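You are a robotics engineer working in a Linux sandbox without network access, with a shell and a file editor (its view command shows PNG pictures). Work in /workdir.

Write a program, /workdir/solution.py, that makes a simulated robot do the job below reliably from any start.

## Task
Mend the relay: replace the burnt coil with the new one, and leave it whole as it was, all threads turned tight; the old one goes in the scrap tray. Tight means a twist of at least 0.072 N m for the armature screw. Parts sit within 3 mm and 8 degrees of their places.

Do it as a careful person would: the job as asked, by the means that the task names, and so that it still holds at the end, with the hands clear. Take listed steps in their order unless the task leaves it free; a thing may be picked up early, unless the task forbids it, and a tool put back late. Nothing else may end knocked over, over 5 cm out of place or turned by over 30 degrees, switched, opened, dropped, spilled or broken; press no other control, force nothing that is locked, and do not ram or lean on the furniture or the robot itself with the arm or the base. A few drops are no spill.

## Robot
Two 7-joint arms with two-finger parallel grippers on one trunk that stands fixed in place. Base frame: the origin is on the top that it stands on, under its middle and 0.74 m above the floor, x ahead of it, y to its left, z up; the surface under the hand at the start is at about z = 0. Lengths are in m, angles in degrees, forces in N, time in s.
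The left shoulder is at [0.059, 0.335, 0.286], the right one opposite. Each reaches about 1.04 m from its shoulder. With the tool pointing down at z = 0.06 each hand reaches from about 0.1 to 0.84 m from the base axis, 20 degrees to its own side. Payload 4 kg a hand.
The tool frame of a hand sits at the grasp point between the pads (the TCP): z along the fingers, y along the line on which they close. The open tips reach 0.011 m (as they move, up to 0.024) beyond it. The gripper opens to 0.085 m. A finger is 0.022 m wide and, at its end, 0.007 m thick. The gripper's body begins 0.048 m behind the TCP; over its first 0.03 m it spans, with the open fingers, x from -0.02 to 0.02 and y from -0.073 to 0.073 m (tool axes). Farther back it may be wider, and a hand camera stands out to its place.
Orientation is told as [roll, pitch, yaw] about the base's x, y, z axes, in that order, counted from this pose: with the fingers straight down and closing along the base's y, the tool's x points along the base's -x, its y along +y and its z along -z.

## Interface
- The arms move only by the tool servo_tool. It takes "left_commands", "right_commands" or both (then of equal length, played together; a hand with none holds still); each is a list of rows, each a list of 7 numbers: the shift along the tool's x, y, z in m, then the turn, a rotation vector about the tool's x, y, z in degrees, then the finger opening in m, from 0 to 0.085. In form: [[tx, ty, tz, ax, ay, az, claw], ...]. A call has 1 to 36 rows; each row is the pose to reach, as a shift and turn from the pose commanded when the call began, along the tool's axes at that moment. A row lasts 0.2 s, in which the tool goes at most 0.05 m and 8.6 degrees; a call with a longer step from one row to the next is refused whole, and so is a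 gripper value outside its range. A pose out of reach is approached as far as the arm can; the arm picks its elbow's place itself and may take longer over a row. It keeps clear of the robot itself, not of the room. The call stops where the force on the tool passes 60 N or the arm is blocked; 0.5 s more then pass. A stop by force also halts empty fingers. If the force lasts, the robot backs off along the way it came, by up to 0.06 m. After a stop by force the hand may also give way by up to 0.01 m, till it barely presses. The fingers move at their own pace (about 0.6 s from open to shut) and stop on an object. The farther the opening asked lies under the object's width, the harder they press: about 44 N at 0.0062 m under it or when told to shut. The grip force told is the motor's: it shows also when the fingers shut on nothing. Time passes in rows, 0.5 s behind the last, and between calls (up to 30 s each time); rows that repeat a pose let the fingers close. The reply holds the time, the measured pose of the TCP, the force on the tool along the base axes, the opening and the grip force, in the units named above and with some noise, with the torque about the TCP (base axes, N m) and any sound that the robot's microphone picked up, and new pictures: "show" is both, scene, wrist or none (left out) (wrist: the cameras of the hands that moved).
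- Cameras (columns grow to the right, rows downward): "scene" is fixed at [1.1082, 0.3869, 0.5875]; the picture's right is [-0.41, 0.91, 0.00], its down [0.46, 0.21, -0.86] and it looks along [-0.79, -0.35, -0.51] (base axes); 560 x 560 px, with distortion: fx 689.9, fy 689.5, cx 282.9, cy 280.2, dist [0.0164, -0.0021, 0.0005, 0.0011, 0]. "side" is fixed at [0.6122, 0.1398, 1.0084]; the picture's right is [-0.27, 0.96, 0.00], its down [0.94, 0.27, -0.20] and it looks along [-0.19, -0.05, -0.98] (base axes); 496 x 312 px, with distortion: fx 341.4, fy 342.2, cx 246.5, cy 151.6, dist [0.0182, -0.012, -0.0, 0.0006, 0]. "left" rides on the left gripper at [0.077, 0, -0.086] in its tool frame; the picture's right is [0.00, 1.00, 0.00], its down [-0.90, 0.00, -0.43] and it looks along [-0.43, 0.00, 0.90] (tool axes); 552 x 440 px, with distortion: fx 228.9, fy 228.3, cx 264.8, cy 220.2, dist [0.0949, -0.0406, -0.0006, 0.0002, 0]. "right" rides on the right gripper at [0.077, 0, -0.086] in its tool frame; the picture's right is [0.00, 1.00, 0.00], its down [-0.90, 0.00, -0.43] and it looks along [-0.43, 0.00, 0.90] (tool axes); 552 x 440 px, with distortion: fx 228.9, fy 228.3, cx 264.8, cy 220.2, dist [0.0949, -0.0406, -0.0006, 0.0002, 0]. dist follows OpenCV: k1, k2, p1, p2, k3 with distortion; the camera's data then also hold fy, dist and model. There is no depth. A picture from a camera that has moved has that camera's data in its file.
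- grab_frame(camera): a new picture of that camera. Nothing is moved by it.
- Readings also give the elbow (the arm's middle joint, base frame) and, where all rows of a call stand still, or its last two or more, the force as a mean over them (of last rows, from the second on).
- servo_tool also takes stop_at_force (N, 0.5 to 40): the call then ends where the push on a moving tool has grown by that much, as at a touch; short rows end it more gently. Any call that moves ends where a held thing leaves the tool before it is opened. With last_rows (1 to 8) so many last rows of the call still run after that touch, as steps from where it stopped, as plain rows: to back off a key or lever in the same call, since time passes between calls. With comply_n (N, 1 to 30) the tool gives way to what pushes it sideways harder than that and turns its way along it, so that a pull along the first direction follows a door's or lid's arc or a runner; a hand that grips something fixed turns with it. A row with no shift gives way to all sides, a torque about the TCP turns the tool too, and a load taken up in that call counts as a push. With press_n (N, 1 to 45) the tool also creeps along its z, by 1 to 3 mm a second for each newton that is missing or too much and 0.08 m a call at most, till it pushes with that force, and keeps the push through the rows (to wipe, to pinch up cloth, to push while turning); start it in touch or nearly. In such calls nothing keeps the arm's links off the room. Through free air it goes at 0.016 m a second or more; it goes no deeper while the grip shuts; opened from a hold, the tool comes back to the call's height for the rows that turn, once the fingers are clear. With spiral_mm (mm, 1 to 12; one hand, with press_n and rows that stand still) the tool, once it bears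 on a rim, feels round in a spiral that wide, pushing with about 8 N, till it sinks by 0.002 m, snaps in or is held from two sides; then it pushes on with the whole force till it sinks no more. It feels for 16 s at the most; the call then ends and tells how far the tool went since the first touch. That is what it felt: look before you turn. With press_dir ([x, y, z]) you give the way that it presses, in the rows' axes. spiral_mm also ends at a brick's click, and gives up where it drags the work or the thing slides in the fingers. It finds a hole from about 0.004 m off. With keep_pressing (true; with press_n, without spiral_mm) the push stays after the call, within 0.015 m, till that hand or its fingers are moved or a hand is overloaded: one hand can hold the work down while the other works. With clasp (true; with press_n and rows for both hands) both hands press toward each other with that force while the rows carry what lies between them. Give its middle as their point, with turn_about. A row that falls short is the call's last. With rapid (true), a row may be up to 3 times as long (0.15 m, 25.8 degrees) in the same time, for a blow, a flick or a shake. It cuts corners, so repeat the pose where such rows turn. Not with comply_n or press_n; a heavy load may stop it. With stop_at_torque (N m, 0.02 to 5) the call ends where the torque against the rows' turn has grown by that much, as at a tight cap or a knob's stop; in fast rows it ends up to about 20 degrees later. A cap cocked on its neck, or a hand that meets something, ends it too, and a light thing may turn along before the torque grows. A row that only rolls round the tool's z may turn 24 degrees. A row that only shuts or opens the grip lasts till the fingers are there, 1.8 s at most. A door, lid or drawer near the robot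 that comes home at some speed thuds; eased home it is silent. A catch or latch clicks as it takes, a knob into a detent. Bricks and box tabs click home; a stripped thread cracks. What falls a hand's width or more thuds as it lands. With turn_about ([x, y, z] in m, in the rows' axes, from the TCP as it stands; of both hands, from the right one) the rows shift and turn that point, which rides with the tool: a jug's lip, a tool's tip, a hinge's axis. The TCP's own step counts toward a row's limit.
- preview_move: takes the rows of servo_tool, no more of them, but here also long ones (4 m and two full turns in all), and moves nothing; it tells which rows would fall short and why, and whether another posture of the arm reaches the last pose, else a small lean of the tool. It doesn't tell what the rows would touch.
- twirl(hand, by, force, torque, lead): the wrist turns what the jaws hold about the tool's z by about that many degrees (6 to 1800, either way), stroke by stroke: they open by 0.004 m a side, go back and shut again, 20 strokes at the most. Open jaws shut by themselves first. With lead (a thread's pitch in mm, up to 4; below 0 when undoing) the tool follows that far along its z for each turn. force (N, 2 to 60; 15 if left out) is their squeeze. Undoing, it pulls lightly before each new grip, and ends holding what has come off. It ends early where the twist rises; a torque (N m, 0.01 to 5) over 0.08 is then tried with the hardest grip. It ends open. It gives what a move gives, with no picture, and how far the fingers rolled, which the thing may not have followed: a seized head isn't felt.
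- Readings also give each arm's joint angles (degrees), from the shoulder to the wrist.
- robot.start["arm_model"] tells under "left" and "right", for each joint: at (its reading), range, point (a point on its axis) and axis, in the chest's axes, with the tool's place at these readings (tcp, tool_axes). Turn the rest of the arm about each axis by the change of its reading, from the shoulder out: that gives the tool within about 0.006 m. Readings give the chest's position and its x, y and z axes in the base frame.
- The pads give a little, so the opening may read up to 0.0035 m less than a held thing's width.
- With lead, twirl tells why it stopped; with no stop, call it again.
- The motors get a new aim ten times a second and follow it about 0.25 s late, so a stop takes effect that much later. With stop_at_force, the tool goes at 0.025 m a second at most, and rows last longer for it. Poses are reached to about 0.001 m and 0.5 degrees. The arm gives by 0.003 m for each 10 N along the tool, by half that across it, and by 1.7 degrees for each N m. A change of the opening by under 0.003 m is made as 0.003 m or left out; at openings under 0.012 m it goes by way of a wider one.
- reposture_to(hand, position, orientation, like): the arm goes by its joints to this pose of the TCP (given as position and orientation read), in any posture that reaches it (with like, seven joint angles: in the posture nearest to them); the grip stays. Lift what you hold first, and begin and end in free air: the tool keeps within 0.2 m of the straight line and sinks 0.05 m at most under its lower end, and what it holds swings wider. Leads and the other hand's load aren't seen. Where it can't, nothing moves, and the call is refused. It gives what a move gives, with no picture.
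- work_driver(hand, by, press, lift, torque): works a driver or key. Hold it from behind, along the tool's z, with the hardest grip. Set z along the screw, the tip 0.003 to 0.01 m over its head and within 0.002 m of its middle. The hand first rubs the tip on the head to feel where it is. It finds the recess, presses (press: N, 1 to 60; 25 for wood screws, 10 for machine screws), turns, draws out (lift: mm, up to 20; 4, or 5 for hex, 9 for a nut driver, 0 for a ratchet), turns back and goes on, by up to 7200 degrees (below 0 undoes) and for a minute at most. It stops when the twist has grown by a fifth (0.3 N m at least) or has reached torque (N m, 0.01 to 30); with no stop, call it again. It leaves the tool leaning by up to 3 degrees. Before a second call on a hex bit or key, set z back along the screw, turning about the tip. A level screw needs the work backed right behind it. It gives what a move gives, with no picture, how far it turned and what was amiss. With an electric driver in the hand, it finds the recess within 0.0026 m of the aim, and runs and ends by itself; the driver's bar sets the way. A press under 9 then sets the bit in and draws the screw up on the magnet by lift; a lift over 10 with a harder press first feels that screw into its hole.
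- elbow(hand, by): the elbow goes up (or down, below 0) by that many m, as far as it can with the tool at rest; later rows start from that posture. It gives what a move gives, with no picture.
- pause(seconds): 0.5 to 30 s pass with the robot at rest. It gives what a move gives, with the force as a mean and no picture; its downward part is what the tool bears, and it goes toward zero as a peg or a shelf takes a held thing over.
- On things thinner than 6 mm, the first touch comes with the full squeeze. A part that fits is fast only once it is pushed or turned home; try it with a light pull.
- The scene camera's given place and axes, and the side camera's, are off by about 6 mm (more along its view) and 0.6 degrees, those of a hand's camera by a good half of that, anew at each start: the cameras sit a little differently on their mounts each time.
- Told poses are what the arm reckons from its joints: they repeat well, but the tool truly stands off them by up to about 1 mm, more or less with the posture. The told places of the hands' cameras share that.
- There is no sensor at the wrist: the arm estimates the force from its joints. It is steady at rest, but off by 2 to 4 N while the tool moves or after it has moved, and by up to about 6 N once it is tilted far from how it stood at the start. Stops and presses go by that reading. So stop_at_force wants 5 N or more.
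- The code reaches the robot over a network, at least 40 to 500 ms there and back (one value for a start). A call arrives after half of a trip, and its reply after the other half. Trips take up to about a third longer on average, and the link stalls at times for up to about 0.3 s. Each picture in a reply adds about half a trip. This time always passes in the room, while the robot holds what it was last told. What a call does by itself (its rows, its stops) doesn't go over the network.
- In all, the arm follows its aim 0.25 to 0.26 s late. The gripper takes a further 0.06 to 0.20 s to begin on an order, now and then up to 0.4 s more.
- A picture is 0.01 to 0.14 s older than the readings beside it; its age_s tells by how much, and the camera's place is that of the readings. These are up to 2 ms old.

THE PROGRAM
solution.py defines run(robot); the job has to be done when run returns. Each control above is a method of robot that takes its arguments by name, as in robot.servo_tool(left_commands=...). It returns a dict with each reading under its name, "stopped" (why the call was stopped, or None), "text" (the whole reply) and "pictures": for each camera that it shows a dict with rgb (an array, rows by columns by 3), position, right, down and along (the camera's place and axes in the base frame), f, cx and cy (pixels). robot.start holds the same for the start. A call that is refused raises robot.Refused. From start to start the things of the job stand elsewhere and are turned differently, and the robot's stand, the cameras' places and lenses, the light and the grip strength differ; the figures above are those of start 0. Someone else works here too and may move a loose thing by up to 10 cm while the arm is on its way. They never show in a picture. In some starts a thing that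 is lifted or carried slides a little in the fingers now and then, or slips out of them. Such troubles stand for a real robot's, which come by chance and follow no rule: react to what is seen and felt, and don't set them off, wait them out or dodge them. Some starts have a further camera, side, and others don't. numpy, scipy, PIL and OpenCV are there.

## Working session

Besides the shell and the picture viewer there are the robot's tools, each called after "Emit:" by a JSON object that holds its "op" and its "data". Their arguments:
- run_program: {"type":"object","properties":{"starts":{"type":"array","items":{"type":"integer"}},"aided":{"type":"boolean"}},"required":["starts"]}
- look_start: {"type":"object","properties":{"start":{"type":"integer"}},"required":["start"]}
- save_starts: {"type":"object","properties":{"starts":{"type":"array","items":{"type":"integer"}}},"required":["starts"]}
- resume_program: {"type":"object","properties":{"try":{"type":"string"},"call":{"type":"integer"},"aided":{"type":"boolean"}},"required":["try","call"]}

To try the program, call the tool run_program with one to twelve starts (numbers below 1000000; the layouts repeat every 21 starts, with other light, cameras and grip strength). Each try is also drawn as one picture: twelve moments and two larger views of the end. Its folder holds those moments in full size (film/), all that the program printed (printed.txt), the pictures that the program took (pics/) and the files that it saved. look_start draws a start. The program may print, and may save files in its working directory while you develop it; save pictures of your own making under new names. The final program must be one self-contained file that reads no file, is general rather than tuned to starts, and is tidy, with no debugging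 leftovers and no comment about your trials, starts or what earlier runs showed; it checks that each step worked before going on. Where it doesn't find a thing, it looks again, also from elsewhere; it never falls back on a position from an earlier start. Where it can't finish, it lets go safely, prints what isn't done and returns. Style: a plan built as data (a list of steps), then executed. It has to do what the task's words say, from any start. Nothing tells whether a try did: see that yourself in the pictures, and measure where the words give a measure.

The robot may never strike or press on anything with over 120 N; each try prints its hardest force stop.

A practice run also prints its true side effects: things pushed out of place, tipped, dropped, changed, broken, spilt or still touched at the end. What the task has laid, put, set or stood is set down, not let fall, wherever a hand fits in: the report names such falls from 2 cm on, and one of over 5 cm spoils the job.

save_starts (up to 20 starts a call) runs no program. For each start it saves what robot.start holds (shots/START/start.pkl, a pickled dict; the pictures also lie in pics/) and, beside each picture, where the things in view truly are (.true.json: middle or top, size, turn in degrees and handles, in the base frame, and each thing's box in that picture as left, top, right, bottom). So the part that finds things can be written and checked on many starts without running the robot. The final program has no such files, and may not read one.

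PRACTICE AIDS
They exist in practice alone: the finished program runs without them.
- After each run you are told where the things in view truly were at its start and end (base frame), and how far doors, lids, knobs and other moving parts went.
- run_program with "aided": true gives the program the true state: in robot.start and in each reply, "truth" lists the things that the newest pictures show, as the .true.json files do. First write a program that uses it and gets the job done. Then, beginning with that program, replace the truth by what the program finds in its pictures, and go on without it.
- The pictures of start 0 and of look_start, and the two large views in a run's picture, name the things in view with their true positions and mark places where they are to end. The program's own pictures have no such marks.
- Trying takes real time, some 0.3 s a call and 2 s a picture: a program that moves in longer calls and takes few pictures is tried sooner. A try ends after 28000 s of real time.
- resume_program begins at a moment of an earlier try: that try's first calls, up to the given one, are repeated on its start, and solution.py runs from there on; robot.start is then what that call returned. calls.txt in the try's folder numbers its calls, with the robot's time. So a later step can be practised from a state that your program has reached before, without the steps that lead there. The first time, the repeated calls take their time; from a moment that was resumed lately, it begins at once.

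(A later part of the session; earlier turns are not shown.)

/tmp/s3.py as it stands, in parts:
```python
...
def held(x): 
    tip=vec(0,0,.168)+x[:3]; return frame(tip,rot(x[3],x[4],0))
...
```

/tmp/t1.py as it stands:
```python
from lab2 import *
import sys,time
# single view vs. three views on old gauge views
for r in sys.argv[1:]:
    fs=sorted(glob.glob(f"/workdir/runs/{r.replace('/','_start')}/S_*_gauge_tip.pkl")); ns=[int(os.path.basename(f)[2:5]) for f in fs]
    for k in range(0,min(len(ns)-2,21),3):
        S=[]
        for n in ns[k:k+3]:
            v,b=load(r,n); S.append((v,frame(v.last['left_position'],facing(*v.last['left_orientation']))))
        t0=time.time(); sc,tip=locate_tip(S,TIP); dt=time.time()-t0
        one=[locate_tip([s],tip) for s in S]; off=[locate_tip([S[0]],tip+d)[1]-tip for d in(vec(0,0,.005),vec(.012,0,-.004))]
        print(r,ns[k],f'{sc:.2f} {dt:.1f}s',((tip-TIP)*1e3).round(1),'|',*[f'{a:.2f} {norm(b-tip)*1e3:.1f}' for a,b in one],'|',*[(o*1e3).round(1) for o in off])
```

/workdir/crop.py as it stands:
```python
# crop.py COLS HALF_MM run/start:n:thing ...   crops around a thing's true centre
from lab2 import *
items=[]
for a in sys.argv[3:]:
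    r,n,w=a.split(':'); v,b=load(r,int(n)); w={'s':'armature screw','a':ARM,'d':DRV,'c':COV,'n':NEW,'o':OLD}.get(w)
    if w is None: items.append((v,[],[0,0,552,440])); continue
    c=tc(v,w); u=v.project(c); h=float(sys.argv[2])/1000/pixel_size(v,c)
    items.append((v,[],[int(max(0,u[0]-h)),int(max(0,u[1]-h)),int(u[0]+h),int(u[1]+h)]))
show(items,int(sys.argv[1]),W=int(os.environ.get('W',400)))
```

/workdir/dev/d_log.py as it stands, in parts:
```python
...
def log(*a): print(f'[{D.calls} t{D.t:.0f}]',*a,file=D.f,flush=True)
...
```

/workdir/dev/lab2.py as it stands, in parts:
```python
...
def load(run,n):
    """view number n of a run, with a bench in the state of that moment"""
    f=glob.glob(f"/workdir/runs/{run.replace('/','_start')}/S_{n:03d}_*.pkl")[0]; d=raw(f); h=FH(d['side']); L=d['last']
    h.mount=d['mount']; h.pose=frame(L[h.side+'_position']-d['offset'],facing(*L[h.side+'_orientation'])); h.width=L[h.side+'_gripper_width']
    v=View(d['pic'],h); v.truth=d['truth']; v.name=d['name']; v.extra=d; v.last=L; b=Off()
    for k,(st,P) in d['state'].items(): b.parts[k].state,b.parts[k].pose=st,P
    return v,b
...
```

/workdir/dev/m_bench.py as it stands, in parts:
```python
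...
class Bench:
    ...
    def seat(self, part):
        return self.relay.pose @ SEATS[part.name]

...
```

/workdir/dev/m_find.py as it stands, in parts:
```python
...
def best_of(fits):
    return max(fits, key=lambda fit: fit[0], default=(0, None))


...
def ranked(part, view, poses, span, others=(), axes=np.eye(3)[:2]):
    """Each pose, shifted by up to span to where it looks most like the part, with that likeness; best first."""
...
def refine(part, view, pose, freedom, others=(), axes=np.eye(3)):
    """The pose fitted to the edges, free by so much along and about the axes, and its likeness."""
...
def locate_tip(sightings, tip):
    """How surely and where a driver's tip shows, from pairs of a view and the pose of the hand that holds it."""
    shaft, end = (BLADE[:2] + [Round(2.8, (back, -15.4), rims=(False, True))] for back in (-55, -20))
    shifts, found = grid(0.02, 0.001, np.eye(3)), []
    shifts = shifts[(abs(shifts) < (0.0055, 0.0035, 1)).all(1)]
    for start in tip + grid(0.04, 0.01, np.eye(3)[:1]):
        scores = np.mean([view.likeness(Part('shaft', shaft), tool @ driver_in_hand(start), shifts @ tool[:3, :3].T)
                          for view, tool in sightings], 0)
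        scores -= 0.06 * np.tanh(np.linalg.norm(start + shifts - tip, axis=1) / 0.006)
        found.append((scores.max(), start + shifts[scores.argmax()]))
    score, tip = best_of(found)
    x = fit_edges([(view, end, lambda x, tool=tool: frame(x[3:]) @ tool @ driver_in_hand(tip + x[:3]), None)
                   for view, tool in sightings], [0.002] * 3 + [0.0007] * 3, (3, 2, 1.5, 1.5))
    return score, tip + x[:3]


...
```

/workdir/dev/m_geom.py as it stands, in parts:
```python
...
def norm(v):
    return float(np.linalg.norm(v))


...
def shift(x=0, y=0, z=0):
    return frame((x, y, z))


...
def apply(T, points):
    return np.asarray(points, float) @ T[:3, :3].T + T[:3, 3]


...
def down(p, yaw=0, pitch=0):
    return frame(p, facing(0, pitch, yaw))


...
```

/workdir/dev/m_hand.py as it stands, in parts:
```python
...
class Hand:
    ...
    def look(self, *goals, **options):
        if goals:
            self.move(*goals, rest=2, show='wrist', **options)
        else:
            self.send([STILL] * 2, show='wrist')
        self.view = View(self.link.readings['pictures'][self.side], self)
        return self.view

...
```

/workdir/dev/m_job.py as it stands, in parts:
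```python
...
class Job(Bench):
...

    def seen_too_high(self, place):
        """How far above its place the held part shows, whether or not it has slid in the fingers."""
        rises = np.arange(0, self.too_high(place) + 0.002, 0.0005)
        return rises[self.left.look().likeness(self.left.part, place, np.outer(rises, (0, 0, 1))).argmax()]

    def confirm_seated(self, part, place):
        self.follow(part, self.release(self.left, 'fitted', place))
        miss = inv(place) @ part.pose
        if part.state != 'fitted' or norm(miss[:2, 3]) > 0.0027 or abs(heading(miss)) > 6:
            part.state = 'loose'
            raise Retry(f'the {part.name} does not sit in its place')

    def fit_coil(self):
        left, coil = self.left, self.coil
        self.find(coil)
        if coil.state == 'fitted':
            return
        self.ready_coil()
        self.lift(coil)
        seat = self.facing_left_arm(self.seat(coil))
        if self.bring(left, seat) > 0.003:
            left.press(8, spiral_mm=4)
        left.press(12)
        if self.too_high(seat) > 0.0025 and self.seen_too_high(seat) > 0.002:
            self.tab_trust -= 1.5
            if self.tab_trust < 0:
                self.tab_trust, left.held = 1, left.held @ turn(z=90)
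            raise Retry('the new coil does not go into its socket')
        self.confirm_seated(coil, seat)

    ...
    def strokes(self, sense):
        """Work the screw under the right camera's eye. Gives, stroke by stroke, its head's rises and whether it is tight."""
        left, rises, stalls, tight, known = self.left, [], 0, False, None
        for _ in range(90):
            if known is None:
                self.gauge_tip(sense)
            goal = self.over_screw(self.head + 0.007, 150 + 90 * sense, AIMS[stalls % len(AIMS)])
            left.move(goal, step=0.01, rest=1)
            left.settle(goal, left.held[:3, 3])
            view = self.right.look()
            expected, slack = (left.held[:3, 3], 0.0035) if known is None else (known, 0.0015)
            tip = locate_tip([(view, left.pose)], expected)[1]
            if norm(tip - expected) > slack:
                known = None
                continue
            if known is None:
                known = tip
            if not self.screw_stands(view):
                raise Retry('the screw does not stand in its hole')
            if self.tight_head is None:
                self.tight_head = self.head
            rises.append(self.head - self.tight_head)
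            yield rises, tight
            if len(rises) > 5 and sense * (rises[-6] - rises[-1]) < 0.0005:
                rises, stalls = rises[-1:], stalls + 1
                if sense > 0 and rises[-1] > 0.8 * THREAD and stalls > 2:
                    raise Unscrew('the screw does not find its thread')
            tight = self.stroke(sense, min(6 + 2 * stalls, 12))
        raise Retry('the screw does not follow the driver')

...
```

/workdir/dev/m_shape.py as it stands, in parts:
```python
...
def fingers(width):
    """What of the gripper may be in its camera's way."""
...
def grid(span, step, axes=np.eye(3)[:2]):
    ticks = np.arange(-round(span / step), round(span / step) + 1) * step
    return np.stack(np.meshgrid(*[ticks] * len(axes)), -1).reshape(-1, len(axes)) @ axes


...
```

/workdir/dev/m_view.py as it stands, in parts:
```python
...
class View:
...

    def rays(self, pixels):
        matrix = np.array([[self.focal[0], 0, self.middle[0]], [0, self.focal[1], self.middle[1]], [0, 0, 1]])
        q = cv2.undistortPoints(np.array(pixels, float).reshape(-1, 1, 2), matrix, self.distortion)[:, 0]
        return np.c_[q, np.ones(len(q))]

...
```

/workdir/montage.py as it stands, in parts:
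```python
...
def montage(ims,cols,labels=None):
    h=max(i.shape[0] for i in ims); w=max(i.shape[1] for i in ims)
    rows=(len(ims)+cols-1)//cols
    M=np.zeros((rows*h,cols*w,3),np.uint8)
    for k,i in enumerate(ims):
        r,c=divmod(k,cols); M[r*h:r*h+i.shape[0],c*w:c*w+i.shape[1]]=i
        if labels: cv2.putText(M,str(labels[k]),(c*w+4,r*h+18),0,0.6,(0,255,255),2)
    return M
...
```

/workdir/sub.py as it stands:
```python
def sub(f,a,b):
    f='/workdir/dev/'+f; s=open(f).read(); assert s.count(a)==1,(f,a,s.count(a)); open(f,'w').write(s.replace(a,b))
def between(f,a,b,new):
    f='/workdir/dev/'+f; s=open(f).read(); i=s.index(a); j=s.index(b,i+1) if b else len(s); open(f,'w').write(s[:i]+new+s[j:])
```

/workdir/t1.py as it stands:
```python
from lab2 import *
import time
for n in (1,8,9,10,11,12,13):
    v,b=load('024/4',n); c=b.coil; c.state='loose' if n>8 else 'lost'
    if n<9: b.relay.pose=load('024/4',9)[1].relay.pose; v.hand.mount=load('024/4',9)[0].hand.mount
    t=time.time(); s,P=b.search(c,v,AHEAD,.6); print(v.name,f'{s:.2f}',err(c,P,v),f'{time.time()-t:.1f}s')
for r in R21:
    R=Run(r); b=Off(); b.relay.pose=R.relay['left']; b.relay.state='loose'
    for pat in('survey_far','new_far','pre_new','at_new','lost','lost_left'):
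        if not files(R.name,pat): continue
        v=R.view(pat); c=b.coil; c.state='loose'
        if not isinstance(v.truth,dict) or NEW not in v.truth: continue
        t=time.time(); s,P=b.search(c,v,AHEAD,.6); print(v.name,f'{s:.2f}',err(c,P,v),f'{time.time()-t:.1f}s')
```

View /workdir/m.png

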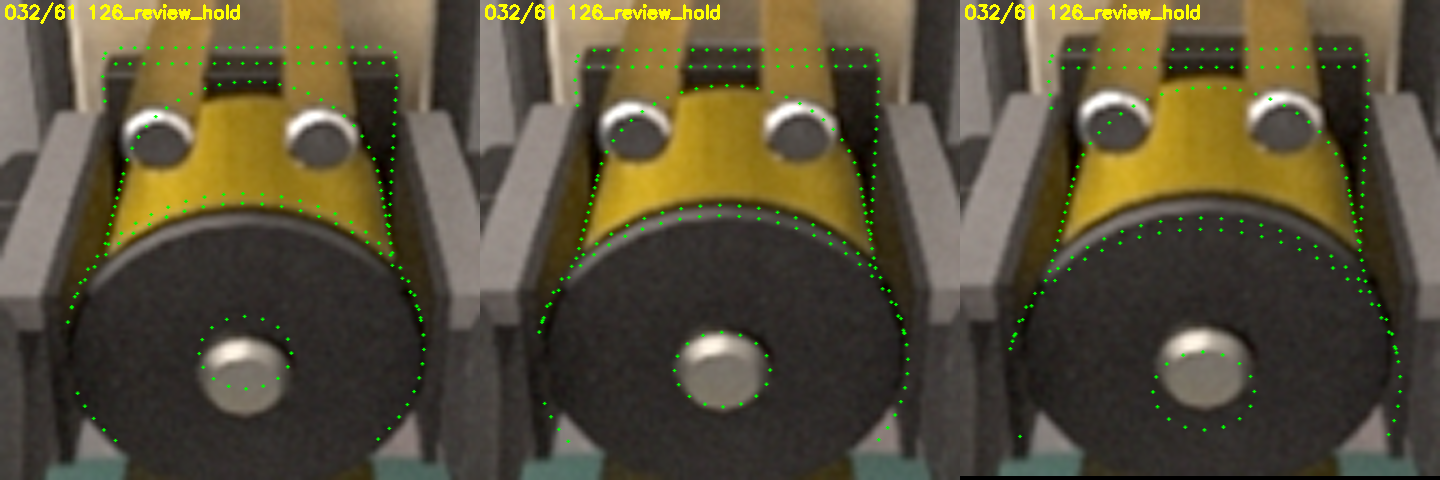

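```bash
cd /workdir && cat > /tmp/e1.py <<'EOF'
from sub import *
between('m_job.py','    def seen_too_high','    def confirm_seated','''    def seen_too_high(self, place):
        """How far above its place the held part shows, whether or not it has slid in the fingers."""
        part, view = self.left.part, self.left.look()
        starts = ranked(part, view, [shift(z=rise) @ place for rise in (0, 0.003, 0.006)], 0.003)
        _, pose = best_of(refine(part, view, start, (0.002, 0.002, 0.003, 0, 0, 0)) for _, start in starts)
        return (pose - place)[2, 3]

''')
sub('m_job.py','self.seen_too_high(seat) > 0.002:','self.seen_too_high(seat) > 0.003:')
sub('m_find.py','(0.0055, 0.0035, 1)','(0.0055, 0.0025, 1)')
sub('m_find.py','for start in tip + grid(0.04','for start in tip * (1, 0, 1) + grid(0.04')
sub('m_job.py','''            expected, slack = (left.held[:3, 3], 0.0035) if known is None else (known, 0.0015)
            tip = locate_tip([(view, left.pose)], expected)[1]
            if norm(tip - expected) > slack:
''','''            expected, slack = (left.held[:3, 3], 0.0025) if known is None else (known, 0.0012)
            tip = locate_tip([(view, left.pose)], expected)[1]
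            if view.apart(*apply(left.pose, (tip, expected))) > slack:
''')
sub('m_view.py','''    def rays(self, pixels):''','''    def apart(self, point, other):
        """How far apart two points show, across the line of sight."""
        ray = point - self.pose[:3, 3]
        return norm(np.cross(other - point, ray / norm(ray)))

    def rays(self, pixels):''')
EOF
./py /tmp/e1.py; cat > /tmp/t2.py <<'EOF'
from lab2 import *
v,b=load('032/61',126); place=b.seat(b.coil); part=b.coil
starts = ranked(part, v, [shift(z=rise) @ place for rise in (0, 0.003, 0.006)], 0.003)
for _,s in starts:
    sc,P=refine(part, v, s, (0.002, 0.002, 0.003, 0, 0, 0)); print(((s-place)[:3,3]*1e3).round(1),round(sc,2),((P-place)[:3,3]*1e3).round(1))
EOF
./py /tmp/t2.py; sed -i 's/{norm(b-tip)\*1e3:.1f}/{s[0].apart(*apply(s[1],(b,tip)))*1e3:.1f}/; s/for a,b in one/for (a,b),s in zip(one,S)/' /tmp/t1.py; ./py /tmp/t1.py 032/42 032/61 032/54 | cut -c1-90
```

```text
[-2.6  0.   0. ] 0.45 [-1.1 -0.2  1.9]
[0. 0. 3.] 0.44 [-0.8 -0.2  2.3]
[1.2 0.  6. ] 0.44 [-0.7 -0.1  2.5]
032/42 30 0.53 0.9s [ 0.3 -0.4  1.2] | 0.57 0.3 0.50 0.3 0.56 0.3 | [ 1.2 -1.8  1.3] [-1.1
032/42 34 0.50 0.8s [-2.3 -0.2 -0.6] | 0.55 0.3 0.52 1.8 0.60 0.3 | [-1.1  1.1 -0.7] [-1.3
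032/42 38 0.40 0.8s [-2.4 -0.2 -7.4] | 0.59 1.1 0.48 1.2 0.53 2.6 | [ 1.7 -2.   2.2] [ 1.7
032/42 42 0.48 0.8s [ -2.8  -0.1 -11.5] | 0.55 0.4 0.53 0.9 0.59 0.7 | [ 0.9 -1.6  0.3] [-
032/42 46 0.47 0.8s [  5.1  -0.  -13.3] | 0.59 0.0 0.50 0.9 0.57 1.0 | [ 0.7 -0.9 -0. ] [ 
032/42 50 0.51 0.9s [  5.7  -2.3 -13.2] | 0.58 0.5 0.56 0.8 0.55 1.4 | [-0.9  0.4  0.2] [-
032/42 54 0.35 0.9s [-29.4   2.1 -13.2] | 0.58 4.0 0.63 1.0 0.55 3.5 | [ 7.5 -3.6  6. ] [ 
032/61 30 0.52 0.8s [-0.5 -0.3 -0.4] | 0.55 0.2 0.53 0.1 0.55 0.1 | [ 0.9 -0.8  1.8] [ 1.6
032/61 34 0.45 0.5s [-2.5 -1.3 -2.1] | 0.50 1.3 0.45 0.5 0.50 0.7 | [1.4 0.4 0.6] [-1.7  1
032/61 38 0.38 0.5s [-1.5 -0.5 -8.7] | 0.50 2.6 0.48 0.3 0.51 1.4 | [ 1.3 -1.1  3.5] [ 1.3
032/61 42 0.41 0.6s [-1.5 -0.5 -8.8] | 0.55 0.9 0.51 1.8 0.49 1.8 | [-0.9  0.5 -1.2] [-0.1
032/61 46 0.38 0.6s [ -2.1  -1.2 -10.9] | 0.50 0.7 0.50 1.6 0.52 1.8 | [0.2 0.5 0.5] [-0.8
032/61 50 0.37 0.6s [  0.7  -0.8 -13.2] | 0.54 0.1 0.48 1.9 0.54 1.3 | [ 0.3 -0.4  0.5] [-
032/61 54 0.40 0.5s [ -0.3  -0.2 -12.9] | 0.54 1.0 0.52 1.3 0.50 1.4 | [ 1.3 -0.6  0.6] [ 
032/54 25 0.59 0.6s [-0.7 -0.9  0.8] | 0.58 0.4 0.56 1.0 0.65 0.5 | [ 0.3 -1.3  1.4] [-1.3
032/54 29 0.41 0.5s [-2.   0.4 -7.3] | 0.53 0.1 0.45 1.0 0.51 0.2 | [-0.6  0.8 -0.4] [-0.8
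032/54 33 0.41 0.6s [  1.4   0.4 -14.1] | 0.59 0.1 0.60 0.7 0.59 0.0 | [ 0.2 -0.2 -0. ] [ 
032/54 37 0.56 0.6s [ -0.1   0.1 -12.5] | 0.68 0.6 0.64 0.5 0.70 0.4 | [ 1.  -2.2  2. ] [-
032/54 41 0.58 0.6s [ -0.2   0.3 -12.6] | 0.70 0.5 0.67 0.6 0.72 0.7 | [-0.3 -0.3  0.4] [ 
032/54 45 0.57 0.5s [ -0.7   0.6 -12. ] | 0.69 0.9 0.67 1.0 0.72 0.5 | [ 2.1 -2.8  0.6] [ 
032/54 119 0.56 0.6s [-2.1 -0.1  1.4] | 0.64 0.3 0.57 0.9 0.57 0.9 | [ 1.4 -2.   1.2] [-0.
```

```bash
cd /workdir && cat > /tmp/e1.py <<'EOF'
from sub import *
sub('m_job.py','self.seen_too_high(seat) > 0.003:','self.seen_too_high(seat) > 0.004:')
sub('m_job.py','''(left.held[:3, 3], 0.0025) if known is None else (known, 0.0012)''','''(left.held[:3, 3], 0.0018) if known is None else (known, 0.0009)''')
sub('m_job.py','''            if view.apart(*apply(left.pose, (tip, expected))) > slack:
''','''            if (view.apart(*apply(left.pose, (tip, expected))) > (slack, 0.003)).any():
''')
sub('m_view.py','''        """How far apart two points show, across the line of sight."""
        ray = point - self.pose[:3, 3]
        return norm(np.cross(other - point, ray / norm(ray)))
''','''        """How far apart two points show: sideways, and up or down."""
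        ray = point - self.pose[:3, 3]
        across = np.cross(ray, (0, 0, 1))
        return abs(np.array([axis / norm(axis) for axis in (across, np.cross(ray, across))]) @ (other - point))
''')
EOF
./py /tmp/e1.py; sed -i 's/{s\[0\].apart(\*apply(s\[1\],(b,tip)))\*1e3:.1f}/{(s[0].apart(*apply(s[1],(b,tip)))*1e3).round(1)}/' /tmp/t1.py; ./py /tmp/t1.py 032/42 032/61 | cut -c1-95; ./mk d_log.py
```

```text
032/42 30 0.53 0.7s [ 0.3 -0.4  1.2] | 0.57 [0.2 0.3] 0.50 [0.2 0.3] 0.56 [0.2 0.1] | [ 1.2 -1.
032/42 34 0.50 0.6s [-2.3 -0.2 -0.6] | 0.55 [0.1 0.3] 0.52 [1.6 0.9] 0.60 [0.2 0.1] | [-1.1  1.
032/42 38 0.40 0.6s [-2.4 -0.2 -7.4] | 0.59 [0.1 1. ] 0.48 [1.1 0.2] 0.53 [1.3 2.2] | [ 1.7 -2.
032/42 42 0.48 0.6s [ -2.8  -0.1 -11.5] | 0.55 [0.3 0.2] 0.53 [0.8 0.2] 0.59 [0.7 0.1] | [ 0.9 
032/42 46 0.47 0.6s [  5.1  -0.  -13.3] | 0.59 [0. 0.] 0.50 [0.9 0.2] 0.57 [0. 1.] | [ 0.7 -0.9
032/42 50 0.51 0.6s [  5.7  -2.3 -13.2] | 0.58 [0.4 0.3] 0.56 [0.6 0.5] 0.55 [0.5 1.3] | [-0.9 
032/42 54 0.35 0.5s [-29.4   2.1 -13.2] | 0.58 [3.5 2. ] 0.63 [0.9 0.4] 0.55 [1.6 3.1] | [ 7.5 
032/61 30 0.52 0.6s [-0.5 -0.3 -0.4] | 0.55 [0.1 0.2] 0.53 [0.1 0.1] 0.55 [0.1 0.1] | [ 0.9 -0.
032/61 34 0.45 0.5s [-2.5 -1.3 -2.1] | 0.50 [1.3 0.3] 0.45 [0.5 0. ] 0.50 [0.3 0.6] | [1.4 0.4 
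032/61 38 0.38 0.5s [-1.5 -0.5 -8.7] | 0.50 [0.4 2.6] 0.48 [0.1 0.2] 0.51 [1.  1.1] | [ 1.3 -1.
032/61 42 0.41 0.5s [-1.5 -0.5 -8.8] | 0.55 [0.4 0.7] 0.51 [1.2 1.4] 0.49 [0.7 1.6] | [-0.9  0.
032/61 46 0.38 0.6s [ -2.1  -1.2 -10.9] | 0.50 [0.4 0.5] 0.50 [1.4 0.8] 0.52 [1.4 1.1] | [0.2 0
032/61 50 0.37 0.6s [  0.7  -0.8 -13.2] | 0.54 [0.  0.1] 0.48 [1.1 1.5] 0.54 [0.5 1.1] | [ 0.3 
032/61 54 0.40 0.6s [ -0.3  -0.2 -12.9] | 0.54 [0.7 0.7] 0.52 [0.4 1.2] 0.50 [0.6 1.3] | [ 1.3 
1982 solution.py
```

Emit:
{"op": "run_program", "data": {"starts": [42,61,54,12], "aided": true}}

```text
start 42: the program ran to its end; ended at 1742 s after 690 calls; force stops 0; side effects: none; picture: runs/035_start42/film.png
truly, at the start (base frame, m): coil middle [0.709, 0.009, 0.029], turned -149.0 degrees; relay armature middle [0.452, 0.07, 0.084], turned 180.0 degrees; armature screw middle [0.425, 0.07, 0.077], turned 180.0 degrees; relay cover middle [0.45, 0.07, 0.06], turned 180.0 degrees; burnt coil middle [0.456, 0.07, 0.053], turned 180.0 degrees; scrap tray top [0.221, -0.025, 0.004], turned 161.0 degrees; leaflet middle [0.414, -0.254, 0.133], turned -177.0 degrees; scrap tray middle [0.221, -0.025, 0.015], turned 161.0 degrees; cross screwdriver middle [0.232, 0.132, 0.015], turned 0.0 degrees
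truly, at the end (base frame, m): 
snap the cover on: the cover slipped from the left hand
snap the cover on: the cover slipped from the left hand
snap the cover on: the cover has been moved
snap the cover on: the cover has been moved
snap the cover on: the cover has been moved
snap the cover on: the cover has been moved
snap the cover on: the cover has been moved
snap the cover on: the cover has been moved
snap the cover on: the cover has been moved
snap the cover on: the cover has been moved
snap the cover on: the cover has been moved
snap the cover on: the cover has been moved
snap the cover on: the cover has been moved
snap the cover on: the cover has been moved
snap the cover on: the cover has been moved
snap the cover on: the cover has shifted
snap the cover on: the grip on the cover is not right
snap the cover on: the cover has been moved
snap the cover on: the cover has been moved
snap the cover on: the left hand fell short of its goal
snap the cover on: the left hand fell short of its goal
Not done: snap the cover on; take the hands clear
calls 688 time 1741.8

start 61: the program ran to its end; ended at 2067 s after 799 calls; force stops 0; side effects: none; picture: runs/035_start61/film.png
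truly, at the start (base frame, m): coil middle [0.813, 0.035, 0.029], turned 101.0 degrees; relay armature middle [0.502, 0.07, 0.084], turned 180.0 degrees; armature screw middle [0.475, 0.07, 0.077], turned 180.0 degrees; relay cover middle [0.5, 0.07, 0.06], turned 180.0 degrees; burnt coil middle [0.506, 0.07, 0.053], turned 180.0 degrees; scrap tray top [0.254, 0.007, 0.004], turned -172.0 degrees; leaflet middle [0.483, -0.224, 0.133], turned -179.0 degrees; cross screwdriver middle [0.217, 0.191, 0.015], turned 30.0 degrees; scrap tray middle [0.254, 0.007, 0.015], turned -172.0 degrees
truly, at the end (base frame, m): coil middle [0.506, 0.07, 0.053], turned -180.0 degrees; relay armature middle [0.502, 0.07, 0.083], turned -180.0 degrees; armature screw middle [0.475, 0.07, 0.077], turned 110.0 degrees; relay cover middle [0.5, 0.07, 0.06], turned 180.0 degrees; burnt coil middle [0.268, 0.009, 0.025], turned -172.0 degrees; scrap tray top [0.254, 0.007, 0.004], turned -172.0 degrees; leaflet middle [0.483, -0.224, 0.133], turned -179.0 degrees
put the screwdriver back: the driver slipped from the right hand
fit the new coil: the new coil does not go into its socket
tighten the armature screw: the driver slipped from the right hand
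The relay is mended.
calls 799 time 2066.3

start 54: the program ran to its end; ended at 1672 s after 747 calls; force stops 0; side effects: none; picture: runs/035_start54/film.png
truly, at the start (base frame, m): coil middle [0.753, 0.167, 0.029], turned 152.0 degrees; relay armature middle [0.452, 0.07, 0.084], turned 180.0 degrees; armature screw middle [0.425, 0.07, 0.077], turned 180.0 degrees; relay cover middle [0.45, 0.07, 0.06], turned 180.0 degrees; burnt coil middle [0.456, 0.07, 0.053], turned 180.0 degrees; scrap tray top [0.135, 0.002, 0.004], turned -175.0 degrees; leaflet middle [0.402, -0.194, 0.133], turned 173.0 degrees; cross screwdriver middle [0.201, 0.111, 0.015], turned 11.0 degrees; kitting board middle [0.661, 0.1, 0.008], turned 170.0 degrees; scrap tray middle [0.135, 0.002, 0.015], turned -175.0 degrees
truly, at the end (base frame, m): coil middle [0.456, 0.07, 0.053], turned 180.0 degrees; relay armature middle [0.452, 0.07, 0.083], turned -180.0 degrees; armature screw middle [0.425, 0.07, 0.077], turned 109.0 degrees; relay cover middle [0.45, 0.07, 0.06], turned -180.0 degrees; burnt coil middle [0.151, 0.0, 0.025], turned -177.0 degrees; scrap tray top [0.135, -0.001, 0.004], turned -177.0 degrees; leaflet middle [0.402, -0.194, 0.133], turned 173.0 degrees
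The relay is mended.
calls 747 time 1671.7

start 12: the program ran to its end; ended at 1432 s after 581 calls; force stops 0; side effects: none; picture: runs/035_start12/film.png
truly, at the start (base frame, m): coil middle [0.753, 0.167, 0.029], turned 152.0 degrees; relay armature middle [0.452, 0.07, 0.084], turned 180.0 degrees; armature screw middle [0.425, 0.07, 0.077], turned 180.0 degrees; relay cover middle [0.45, 0.07, 0.06], turned 180.0 degrees; burnt coil middle [0.456, 0.07, 0.053], turned 180.0 degrees; scrap tray top [0.135, 0.002, 0.004], turned -175.0 degrees; leaflet middle [0.402, -0.194, 0.133], turned 173.0 degrees; cross screwdriver middle [0.201, 0.111, 0.015], turned 11.0 degrees; kitting board middle [0.661, 0.1, 0.008], turned 170.0 degrees; scrap tray middle [0.135, 0.002, 0.015], turned -175.0 degrees
truly, at the end (base frame, m): coil middle [0.457, 0.07, 0.053], turned 180.0 degrees; relay armature middle [0.452, 0.07, 0.084], turned -180.0 degrees; armature screw middle [0.425, 0.07, 0.077], turned -64.0 degrees; relay cover middle [0.45, 0.07, 0.06], turned 180.0 degrees; burnt coil middle [0.149, -0.001, 0.025], turned -177.0 degrees; scrap tray top [0.135, -0.002, 0.004], turned -177.0 degrees; leaflet middle [0.402, -0.194, 0.133], turned 173.0 degrees
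The relay is mended.
calls 581 time 1431.8
```

```bash
cd /workdir; ./st 035/42 035/61 035/54 035/12 | cut -c1-700; for s in 42 61 54 12; do echo "# $s"; grep " head \| seen high" runs/035_start$s/log.txt | grep -v stroke | sed 's/  */ /g; s/\[ /[/g; s/ \]/]/g' | cut -c1-130 | head -14; done; grep -h " side " runs/035_start*/log.txt | awk '{print $5}' | sort | uniq -c | tr '\n' ' '
```

```text
# 035/42

[43] == undo_sc G0.52[-1,-0,2|4.5] 84.5/156 84.8 G0.52[-4,-0,-2|-0.4] 85.1 85.5 85.9 86.3/107 G0.50[-3,0,-8|-6.1] 86.5 86.8 87.2 87.9 88.1 88.7 88.9 88.9 
[355] == tighten G0.52[-4,-0,-14|-12.6] 89.3 88.9 G0.50[-0,-0,-15|-12.2] G0.54[-0,-0,-15|-12.2] 88.7 88.1 87.7 87.0 86.8 86.4 86.2 85.7 85.4 85.0/90 84.8/88 ! ! 84.6/34T ! ! 84.6/10T 
[560] Slipped the cover slipped from the left hand  
[601] Slipped the cover slipped from the left hand  
[611] Retry the cover has been moved  
[614] Retry the cover has been moved  
[617] Retry the cover has been moved  
[620] Retry the cover has been moved  
[623] Retry the cover has been moved  
[626] Retry the cover has been moved  
[629] Retry the cover has been moved  
[632] Retry the cover has been moved  
[635] Retry the cover has been moved  
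[638] Retry the cover has been moved  
[641] Retry the cover has been moved  
[644] Retry the cover has been moved  
[647] Retry the cover has been moved  
[656] Retry the cover has shifted  
[669] Retry the grip on the cover is not right  
[679] Retry the cover has been moved  
[682] Retry the cover has been moved  
[685] Retry the left hand fell short of its goal  
[688] Retry the left hand fell short of its goal 
# 035/61

[45] == undo_sc G0.50[-0,0,2|2.5] 84.2/67 G0.42[-0,1,-1|-4.3] 84.3/95 84.4/88 G0.52[-0,-0,-6|-4.8] 84.4 85.1 85.4 85.9 86.1 86.4 86.9 87.3/97 87.7 88.0 88.5 G0.45[1,1,-14|-12.2] 88.9 88.9 
[256] Slipped the driver slipped from the right hand  
[385] Retry the new coil does not go into its socket  
[447] == tighten 
[463] Slipped the driver slipped from the right hand  
[465] == tighten G0.52[-0,-0,0|1.6] 88.9/114 88.5 88.2 87.9/90 87.6 87.1 G0.56[-1,-1,0|1.5] 86.7 86.2/95 G0.53[-1,-0,-1|1.0] 86.0 85.6 85.4 85.1/96 84.8/1 84.8/83 84.5/6 84.6/2 84.6/0 G0.48[-1,0,-6|-6.7] 84.6F8/82 ! 84.4F8/35 84.4F8/62 84.3F8/82 84.3F8/1 G0.53[-1,-0,-8|-6.6] ! ! 84.3F10/28T ! ! 84.3F10/6T
# 035/54

[69] == undo_sc G0.59[-1,-0,1|3.8] 84.5/66 84.7/96 84.9/90 85.0 G0.59[-3,-0,-3|-0.5] 85.2 85.8 86.1 86.5/94 86.6/88 86.7/90 86.9/91 87.2/91 87.4/89 G0.44[1,1,-15|-12.6] 87.7 88.1/90 G0.58[1,-0,-16|-12.7] 88.4/95 88.5 89.0/90 89.2 89.2 
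[456] == tighten G0.53[-2,0,-2|-0.8] 89.2 88.8/94 88.6 G0.41[-3,0,-3|-7.8] G0.52[3,0,-11|-10.2] 88.1/91 87.9/90 87.8/86 87.6/94 G0.53[1,-0,-15|-12.3] 87.2 G0.53[1,0,-15|-12.4] 86.7 86.2 85.9/93 85.9 85.4/93 85.3/89 85.2/89 85.0/89 84.7/91 84.5/89 ! ! 84.2/52T ! ! 84.2/3T
# 035/12

[45] == undo_sc G0.54[-0,-1,-1|0.9] 84.3/156 84.5 84.5 85.1 85.3 85.8 86.1 86.5 87.1 87.5 88.0 88.3 88.7 G0.52[-2,-0,-1|0.5] 89.1 88.9 
[355] == tighten G0.51[-1,-1,1|2.1] 88.9 88.3 88.0 87.5 87.2 86.8 G0.51[-2,-0,0|1.4] 86.1 85.7 85.3 85.0/90 84.9/90 84.7/90 84.4/91 84.3/90 84.1/90 ! ! 84.0/27T ! ! 84.0/21T
# 42
[343 t862] head 082_head_off 0.85 off [-0.1 0.4] to hole [-0.25 0.45 4.09] true [0.15 -0.36] [0.08, 0.093] 0
[345 t865] head 083_head_off 0.83 off [-0.1 0.4] to hole [-0.15 0.05 3.99] true [0.15 -1.36] [0.08, 0.093] 0
[347 t868] head 084_head_off 0.83 off [0.4 1.4] to hole [0.45 0.75 0.89] true [0.15 -0.36] [0.077, 0.09] 0
[349 t871] head 085_head_off 0.76 off [0. 1.] to hole [0.05 0.35 0.] true [0.15 -0.36] [0.076, 0.089] 0
[352 t876] head 086_head_off 0.85 off [-0.2 0.1] to hole [0.25 0.44 0.] true [0.15 -0.36] [0.076, 0.089] 0
# 61
[385 t1035] seen high 091_seen_too_high 6.762624042757167 7.101216800897578 err [-1.34 -0.31 -7.18] yaw 0.2 tilt 0/0
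[433 t1156] head 104_head_off 0.84 off [-0.9 0.5] to hole [-0.25 0.28 4.06] true [0.34 0.39] [0.08, 0.093] 0
[435 t1161] head 105_head_off 0.83 off [-0.9 0.5] to hole [-0.25 -0.22 4.36] true [0.34 0.39] [0.081, 0.094] 0
[437 t1165] head 106_head_off 0.83 off [-0.9 0.6] to hole [-0.25 -0.12 3.96] true [0.34 0.39] [0.08, 0.093] 0
[439 t1169] head 107_head_off 0.82 off [-0.9 0.6] to hole [-0.15 0.08 1.16] true [0.34 0.39] [0.077, 0.09] 0
[441 t1172] head 108_head_off 0.79 off [-0.7 0.4] to hole [-0.15 -0.12 0.] true [0.34 0.39] [0.076, 0.089] 0
[444 t1178] head 109_head_off 0.84 off [-0.6 -0.2] to hole [-0.05 0.08 0.] true [0.34 0.39] [0.076, 0.089] 0
# 54
[438 t1014] head 097_head_off 0.81 off [-1.2 0.2] to hole [-0.91 0.52 4.44] true [-1.27 -0.06] [0.081, 0.094] 0
[440 t1018] head 098_head_off 0.82 off [-1.2 0.1] to hole [-0.61 -0.28 3.64] true [-1.27 -0.06] [0.08, 0.093] 0
[442 t1021] head 099_head_off 0.74 off [-1.2 0.2] to hole [-0.14 -0.35 4.47] true [-0.27 -1.06] [0.08, 0.093] 0
[444 t1024] head 100_head_off 0.77 off [-1.2 0.2] to hole [-0.04 -0.05 4.37] true [-0.27 -0.06] [0.08, 0.093] 0
[446 t1027] head 101_head_off 0.73 off [-1.2 0.2] to hole [0.06 -0.35 1.17] true [-0.27 -0.06] [0.077, 0.09] 0
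[448 t1030] head 102_head_off 0.84 off [-1. 0.2] to hole [0.16 -0.05 0.] true [-0.27 -0.06] [0.076, 0.089] 0
[453 t1037] head 103_head_off 0.65 off [0. 0.] to hole [0.16 -0.05 0.] true [-0.27 -0.06] [0.076, 0.089] 0
# 12
[343 t879] head 078_head_off 0.66 off [-0.8 1.1] to hole [-0.88 0.96 4.82] true [-0.98 1.09] [0.08, 0.093] 0
[345 t883] head 079_head_off 0.68 off [-0.8 1.2] to hole [-0.08 0.16 4.12] true [0.02 0.09] [0.08, 0.093] 0
[347 t886] head 080_head_off 0.87 off [-0.7 0.7] to hole [0.02 -0.44 0.62] true [0.02 0.09] [0.076, 0.089] 0
[349 t889] head 081_head_off 0.85 off [-0.6 0.7] to hole [0.22 -0.44 0.42] true [0.02 0.09] [0.076, 0.089] 0
[352 t894] head 082_head_off 0.80 off [-0.1 -0.4] to hole [-0.11 -0.34 0.] true [0.02 0.09] [0.076, 0.089] 0
      1 0.026       1 0.096       1 0.158       1 0.305       1 0.469       1 0.481       1 0.567       1 0.677       4 0.87       8 0.88       9 0.89      14 0.90      12 0.91      18 0.92      28 0.93      15 0.94      19 0.95      16 0.96       5 0.97       1 0.98 
```

```bash
cd /workdir && c=$(grep "TROUBLE Slipped the cover" runs/035_start42/log.txt | head -1 | sed 's/^\[\([0-9]*\).*/\1/'); W=150 ./lg 035/42 $((c-3)) | grep -v "recover\|== fit" | head -48; tail -1 runs/035_start42/log.txt | cut -c1-600
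```

```text
[557 t1351] match cover parked 126_pick 0.77 d [0.02 -0.04 0.] err [-0.42 0.89 -0.78] yaw -0.2 tilt 0/0
[558 t1353] close left True 0.0551 [-2.6, -3.3, -0.6] [-0.2, -0.1, 179.7] q [6. 50. 0. 80. -0. 51. -6.]
[559 t1355] INHAND relay cover left [0.53 0.85 13.8] belief [0.2 0. 14.78] yaw 180.0 tilt 0 z 0.048
[560 t1358] SLIDE relay cover left [7.77 -11.27 96.07] belief [0.2 0. 14.78] yaw 180.0 tilt 0 z 0.036
[560 t1358] STOPPED stopped in row 15 (left hand): the held thing left the tool; the commanded pose is now the measured one
[560 t1358] TROUBLE Slipped the cover slipped from the left hand ['fit_cover:1564', 'bring:1268', 'hover:1259', 'carry:1255', 'move:248', 'play:240', 
[561 t1360] AT relay cover [0.519, 0.153, 0.036] yaw 180.0 tilt 0
[564 t1366] match cover lost 127_find 0.84 d [0.01 0.01 0.] err [0.02 0.36 -0.03] yaw -0.6 tilt 0/0
[564 t1366] search cover 127_find 0.84 [519.02 153.36 35.97] err [0.02 0.36 -0.03] yaw -0.6 tilt 0/0
[567 t1373] match cover lost 128_find 0.64 d [0.07 -0.42 0.] err [0.09 -0.06 -0.03] yaw 0.1 tilt 0/0
[570 t1378] match cover loose 129_pick 0.75 d [-0.02 0.38 0.] err [0.07 0.32 -0.03] yaw -0.2 tilt 0/0
[571 t1383] match cover loose 130_pick 0.82 d [-0.31 0.03 0.] err [-0.24 0.35 -0.03] yaw -0.3 tilt 0/0
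[577 t1393] match cover loose 131_pick 0.80 d [0.35 -0.14 0.] err [0.11 0.21 -0.03] yaw -0.2 tilt 0/0
[578 t1395] close left True 0.0548 [-0.5, -2.5, 0.0] [-0.2, -0.4, 179.5] q [21. 43. 0. 96. -0. 42. -20.]
[579 t1397] INHAND relay cover left [1.43 0.34 14.99] belief [0.91 0. 14.72] yaw 180.0 tilt 0 z 0.048
[579 t1397] spot cover [620. 270.4 0.72] 180
[584 t1408] lower cover 0.0 [619.5 270.] q [6. 50. -0. 80. 0. 51. -6.] err [-0.64 0.02 -0.02] yaw -0.1 tilt 0/0
[585 t1410] AT relay cover [0.621, 0.27, 0.036] yaw 180.0 tilt 0
[587 t1413] match cover parked 132_release 0.85 d [0.31 -0.38 0.] err [-0.69 0.02 -0.03] yaw -0.0 tilt 0/0
[590 t1416] match cover parked 133_pick 0.83 d [0.29 -0.02 0.] err [-0.4 0. -0.03] yaw 0.1 tilt 0/0
[591 t1421] match cover parked 134_pick 0.85 d [-0.39 0.38 0.] err [-0.79 0.38 -0.03] yaw 0.1 tilt 0/0
[597 t1431] match cover parked 135_pick 0.77 d [0.13 -0.2 0.] err [-0.66 0.19 -0.03] yaw 0.1 tilt 0/0
[598 t1433] close left True 0.0551 [0.4, -3.2, -0.1] [-0.3, 0.1, -179.8] q [6. 50. 0. 80. 0. 51. -6.]
[599 t1435] INHAND relay cover left [0.57 0.48 14.3] belief [-0.49 0. 14.52] yaw 180.0 tilt 0 z 0.049
[600 t1441] SLIDE relay cover left [1.88 -7.86 38.54] belief [-0.49 0. 14.52] yaw 179.0 tilt 25 z 0.126
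[601 t1443] SLIDE relay cover left [2.7 -32.04 37.72] belief [-0.49 0. 14.52] yaw 179.0 tilt 91 z 0.118
[601 t1443] STOPPED stopped in row 2 (left hand): the held thing left the tool; the commanded pose is now the measured one
[601 t1443] TROUBLE Slipped the cover slipped from the left hand ['fit_cover:1564', 'bring:1268', 'hover:1259', 'carry:1255', 'move:248', 'play:240', 
[602 t1446] AT relay cover [0.481, 0.301, 0.038] yaw 161.0 tilt 179
[605 t1451] match cover lost 136_find 0.75 d [0. 0.03 0.] err [29.27 -241.24 -2.03] yaw -70.9 tilt 0/179
[605 t1451] search cover 136_find 0.75 [510.27 59.76 35.97] err [29.27 -241.24 -2.03] yaw -70.9 tilt 0/179
[608 t1460] match cover lost 137_find 0.75 d [-0.55 -2.63 0.] err [28.72 -243.87 -2.03] yaw -71.1 tilt 0/179
[611 t1471] match cover loose 138_pick 0.48 d [-8.58 10.67 0.] err [20.14 -233.2 -2.03] yaw -62.1 tilt 0/179
[611 t1471] match cover loose 138_pick 0.78 d [-0.57 3.01 0.] err [73.84 -406.82 -2.03] yaw 22.2 tilt 0/179
[611 t1471] search cover 138_pick 0.78 [554.84 -105.82 35.97] err [73.84 -406.82 -2.03] yaw 22.2 tilt 0/179
[611 t1471] TROUBLE Retry the cover has been moved ['fit_cover:1561', 'set_aside:1401', 'lift:1380', 'pick:1216', 'look:1211']
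[614 t1482] match cover loose 139_pick 0.32 d [10.99 -5.64 0.] err [84.83 -412.46 -2.03] yaw 27.4 tilt 0/179
[614 t1482] match cover loose 139_pick 0.77 d [0.01 0. 0.] err [45.82 -271.77 -2.03] yaw -71.1 tilt 0/179
[614 t1482] search cover 139_pick 0.77 [526.82 29.23 35.97] err [45.82 -271.77 -2.03] yaw -71.1 tilt 0/179
[614 t1482] TROUBLE Retry the cover has been moved ['fit_cover:1561', 'set_aside:1401', 'lift:1380', 'pick:1216', 'look:1211']
[617 t1497] match cover loose 140_pick 0.17 d [-0.71 11.07 0.] err [45.11 -260.7 -2.03] yaw -80.7 tilt 0/179
[617 t1497] match cover loose 140_pick 0.81 d [-0.01 0.01 0.] err [75.31 -414.31 -2.03] yaw 22.1 tilt 0/179
[617 t1497] search cover 140_pick 0.81 [556.31 -113.31 35.97] err [75.31 -414.31 -2.03] yaw 22.1 tilt 0/179
[617 t1497] TROUBLE Retry the cover has been moved ['fit_cover:1561', 'set_aside:1401', 'lift:1380', 'pick:1216', 'look:1211']
[620 t1508] match cover loose 141_pick 0.32 d [10.89 -6.23 0.] err [86.2 -420.54 -2.03] yaw 33.3 tilt 0/179
[620 t1508] match cover loose 141_pick 0.75 d [0.97 0.44 0.] err [46.24 -270.39 -2.03] yaw -70.9 tilt 0/179
[620 t1508] search cover 141_pick 0.75 [527.24 30.61 35.97] err [46.24 -270.39 -2.03] yaw -70.9 tilt 0/179
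[620 t1508] TROUBLE Retry the cover has been moved ['fit_cover:1561', 'set_aside:1401', 'lift:1380', 'pick:1216', 'look:1211']
[688 t1742] END {'coil': ([0.457, 0.07, 0.053], 180.0, 0), 'relay armature': ([0.452, 0.07, 0.084], -180.0, 0), 'armature screw': ([0.425, 0.07, 0.077], 30.0, 0), 'relay cover': ([0.481, 0.301, 0.038], 161.0, 179), 'burnt coil': ([0.235, -0.03, 0.025], 161.0, 0), 'leaflet': ([0.414, -0.254, 0.133], -177.0, 0), 'scrap tray': ([0.221, -0.025, 0.015], 161.0, 0), 'cross screwdriver': ([0.23, 0.132, 0.015], 0.0, 0), 'kitting board': ([0.726, 0.061, 0.008], 160.0, 0)}
```

```bash
cd /workdir && grep "tabs\|90" runs/035_start61/log.txt | grep tabs | cut -c1-90; ls runs/031_start47 | grep S_ | tr '\n' ' ' | cut -c1-600; W=440 ./py crop.py 4 85 035/42:136:c 035/42:137:c 035/42:127:c 035/42:133:c 031/47:17:c 031/47:18:c 031/47:19:c 031/47:20:c
```

```text
[312 t857]  tabs 073_ready_coil 0.469 true side 0
[316 t866]  tabs 074_ready_coil 0.305 true side 90
S_001_survey.pkl S_002_survey.pkl S_003_survey.pkl S_004_measure.pkl S_005_measure.pkl S_006_measure.pkl S_007_measure.pkl S_008_measure.pkl S_009_pick.pkl S_010_pick.pkl S_011_pick.pkl S_012_review_hold.pkl S_013_review_hold.pkl S_014_release.pkl S_015_ready_coil.pkl S_016_ready_coil.pkl S_017_find.pkl S_018_find.pkl S_019_find.pkl S_020_pick.pkl S_021_pick.pkl S_022_pick.pkl S_023_pick.pkl S_024_pick.pkl S_025_pick.pkl S_026_pick.pkl S_027_pick.pkl S_028_pick.pkl 
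```

View /workdir/m.png

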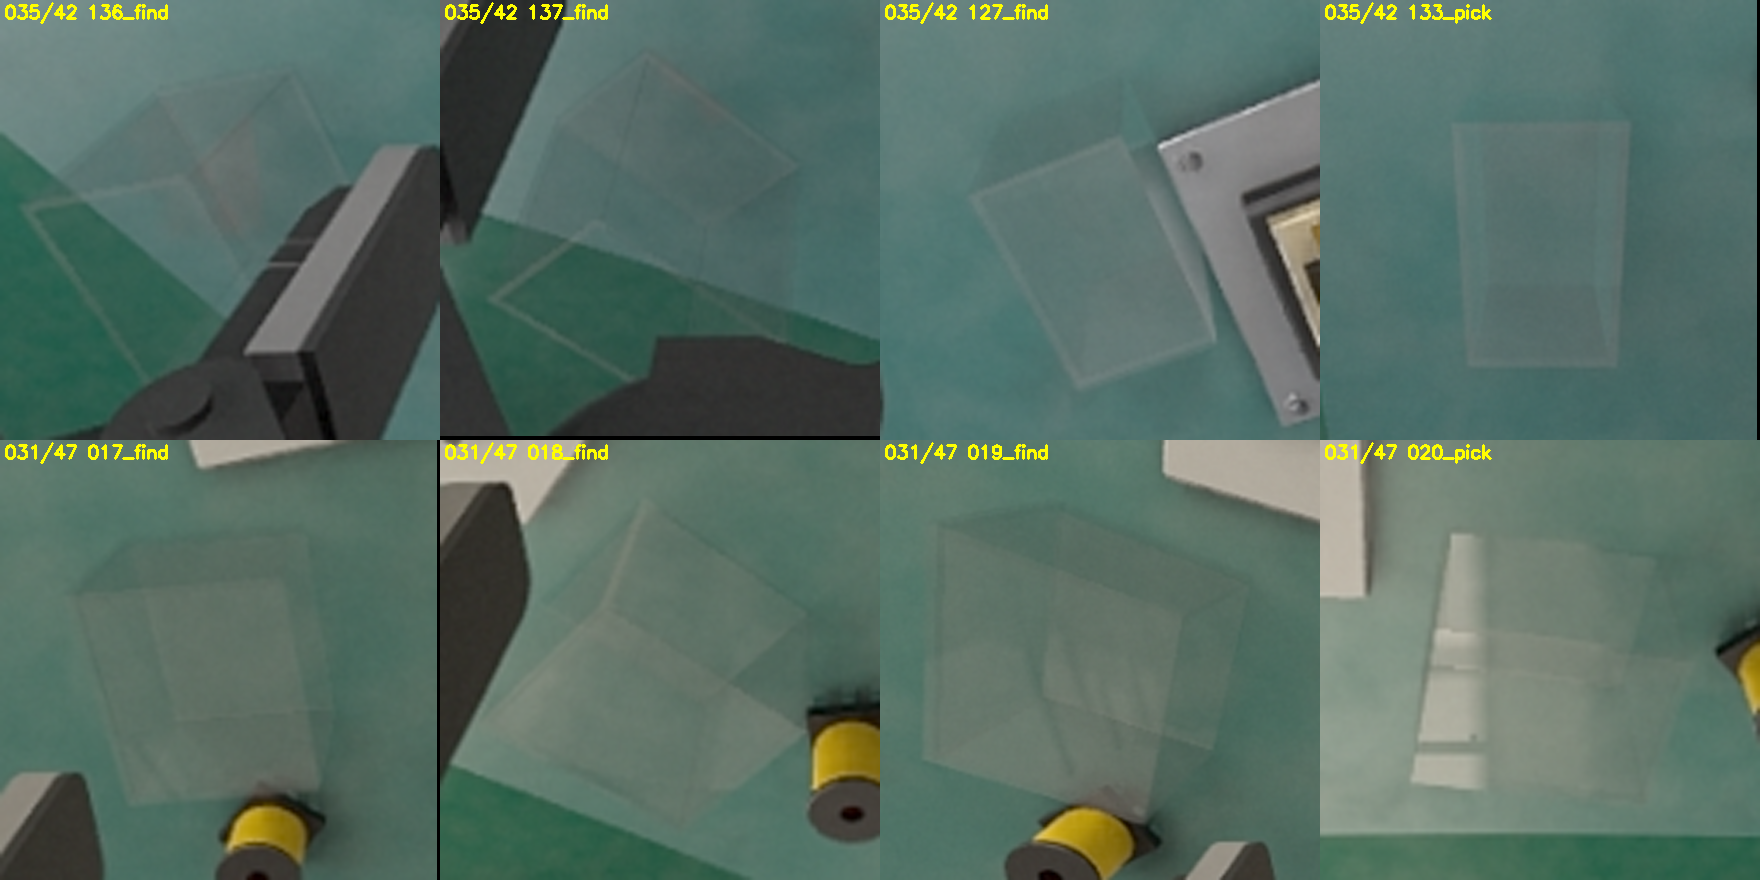

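```bash
cd /workdir && cat > /tmp/t3.py <<'EOF'
from lab2 import *
ims=[];L=[]
for a in sys.argv[1:]:
    r,n=a.split(':'); v,b=load(r,int(n)); rr,g,bb=cv2.split(cv2.GaussianBlur(v.rgb,None,1.2)+2)
    w=np.log(rr/g); m=np.median(w[v.open>.5]); im=np.clip((w-m+.15)/.45*255,0,255).astype(np.uint8)
    ims.append(cv2.cvtColor(im,cv2.COLOR_GRAY2BGR)); L.append(v.name+f' {m:.2f}')
cv2.imwrite('m.png',montage(ims,3,L))
for d in sorted(glob.glob('runs/03[125]_*')):
    v,b=load(d[5:].replace('_start','/'),1); print(d[5:],np.median(v.rgb[v.open>.5],0),end='; ')
EOF
./py /tmp/t3.py 035/42:136 035/42:137 035/42:127 031/47:17 031/47:18 031/47:20
```

```text
031_start42 [ 72. 101.  95.]; 031_start43 [70. 91. 78.]; 031_start45 [ 96. 114.  97.]; 031_start47 [ 81. 100.  85.]; 031_start48 [ 93. 119. 103.]; 031_start49 [ 71. 101.  87.]; 031_start51 [69. 92. 78.]; 031_start54 [71. 97. 86.]; 031_start56 [74. 96. 88.]; 031_start57 [67. 90. 80.]; 031_start60 [ 85. 109.  98.]; 031_start61 [ 88. 111.  98.]; 032_start12 [ 82. 105.  89.]; 032_start42 [ 72. 101.  95.]; 032_start45 [ 96. 114.  97.]; 032_start54 [71. 97. 87.]; 032_start60 [ 84. 109.  97.]; 032_start61 [ 88. 110.  98.]; 035_start12 [ 82. 105.  88.]; 035_start42 [ 72. 101.  95.]; 035_start54 [71. 97. 87.]; 035_start61 [ 88. 111.  98.]; 
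```

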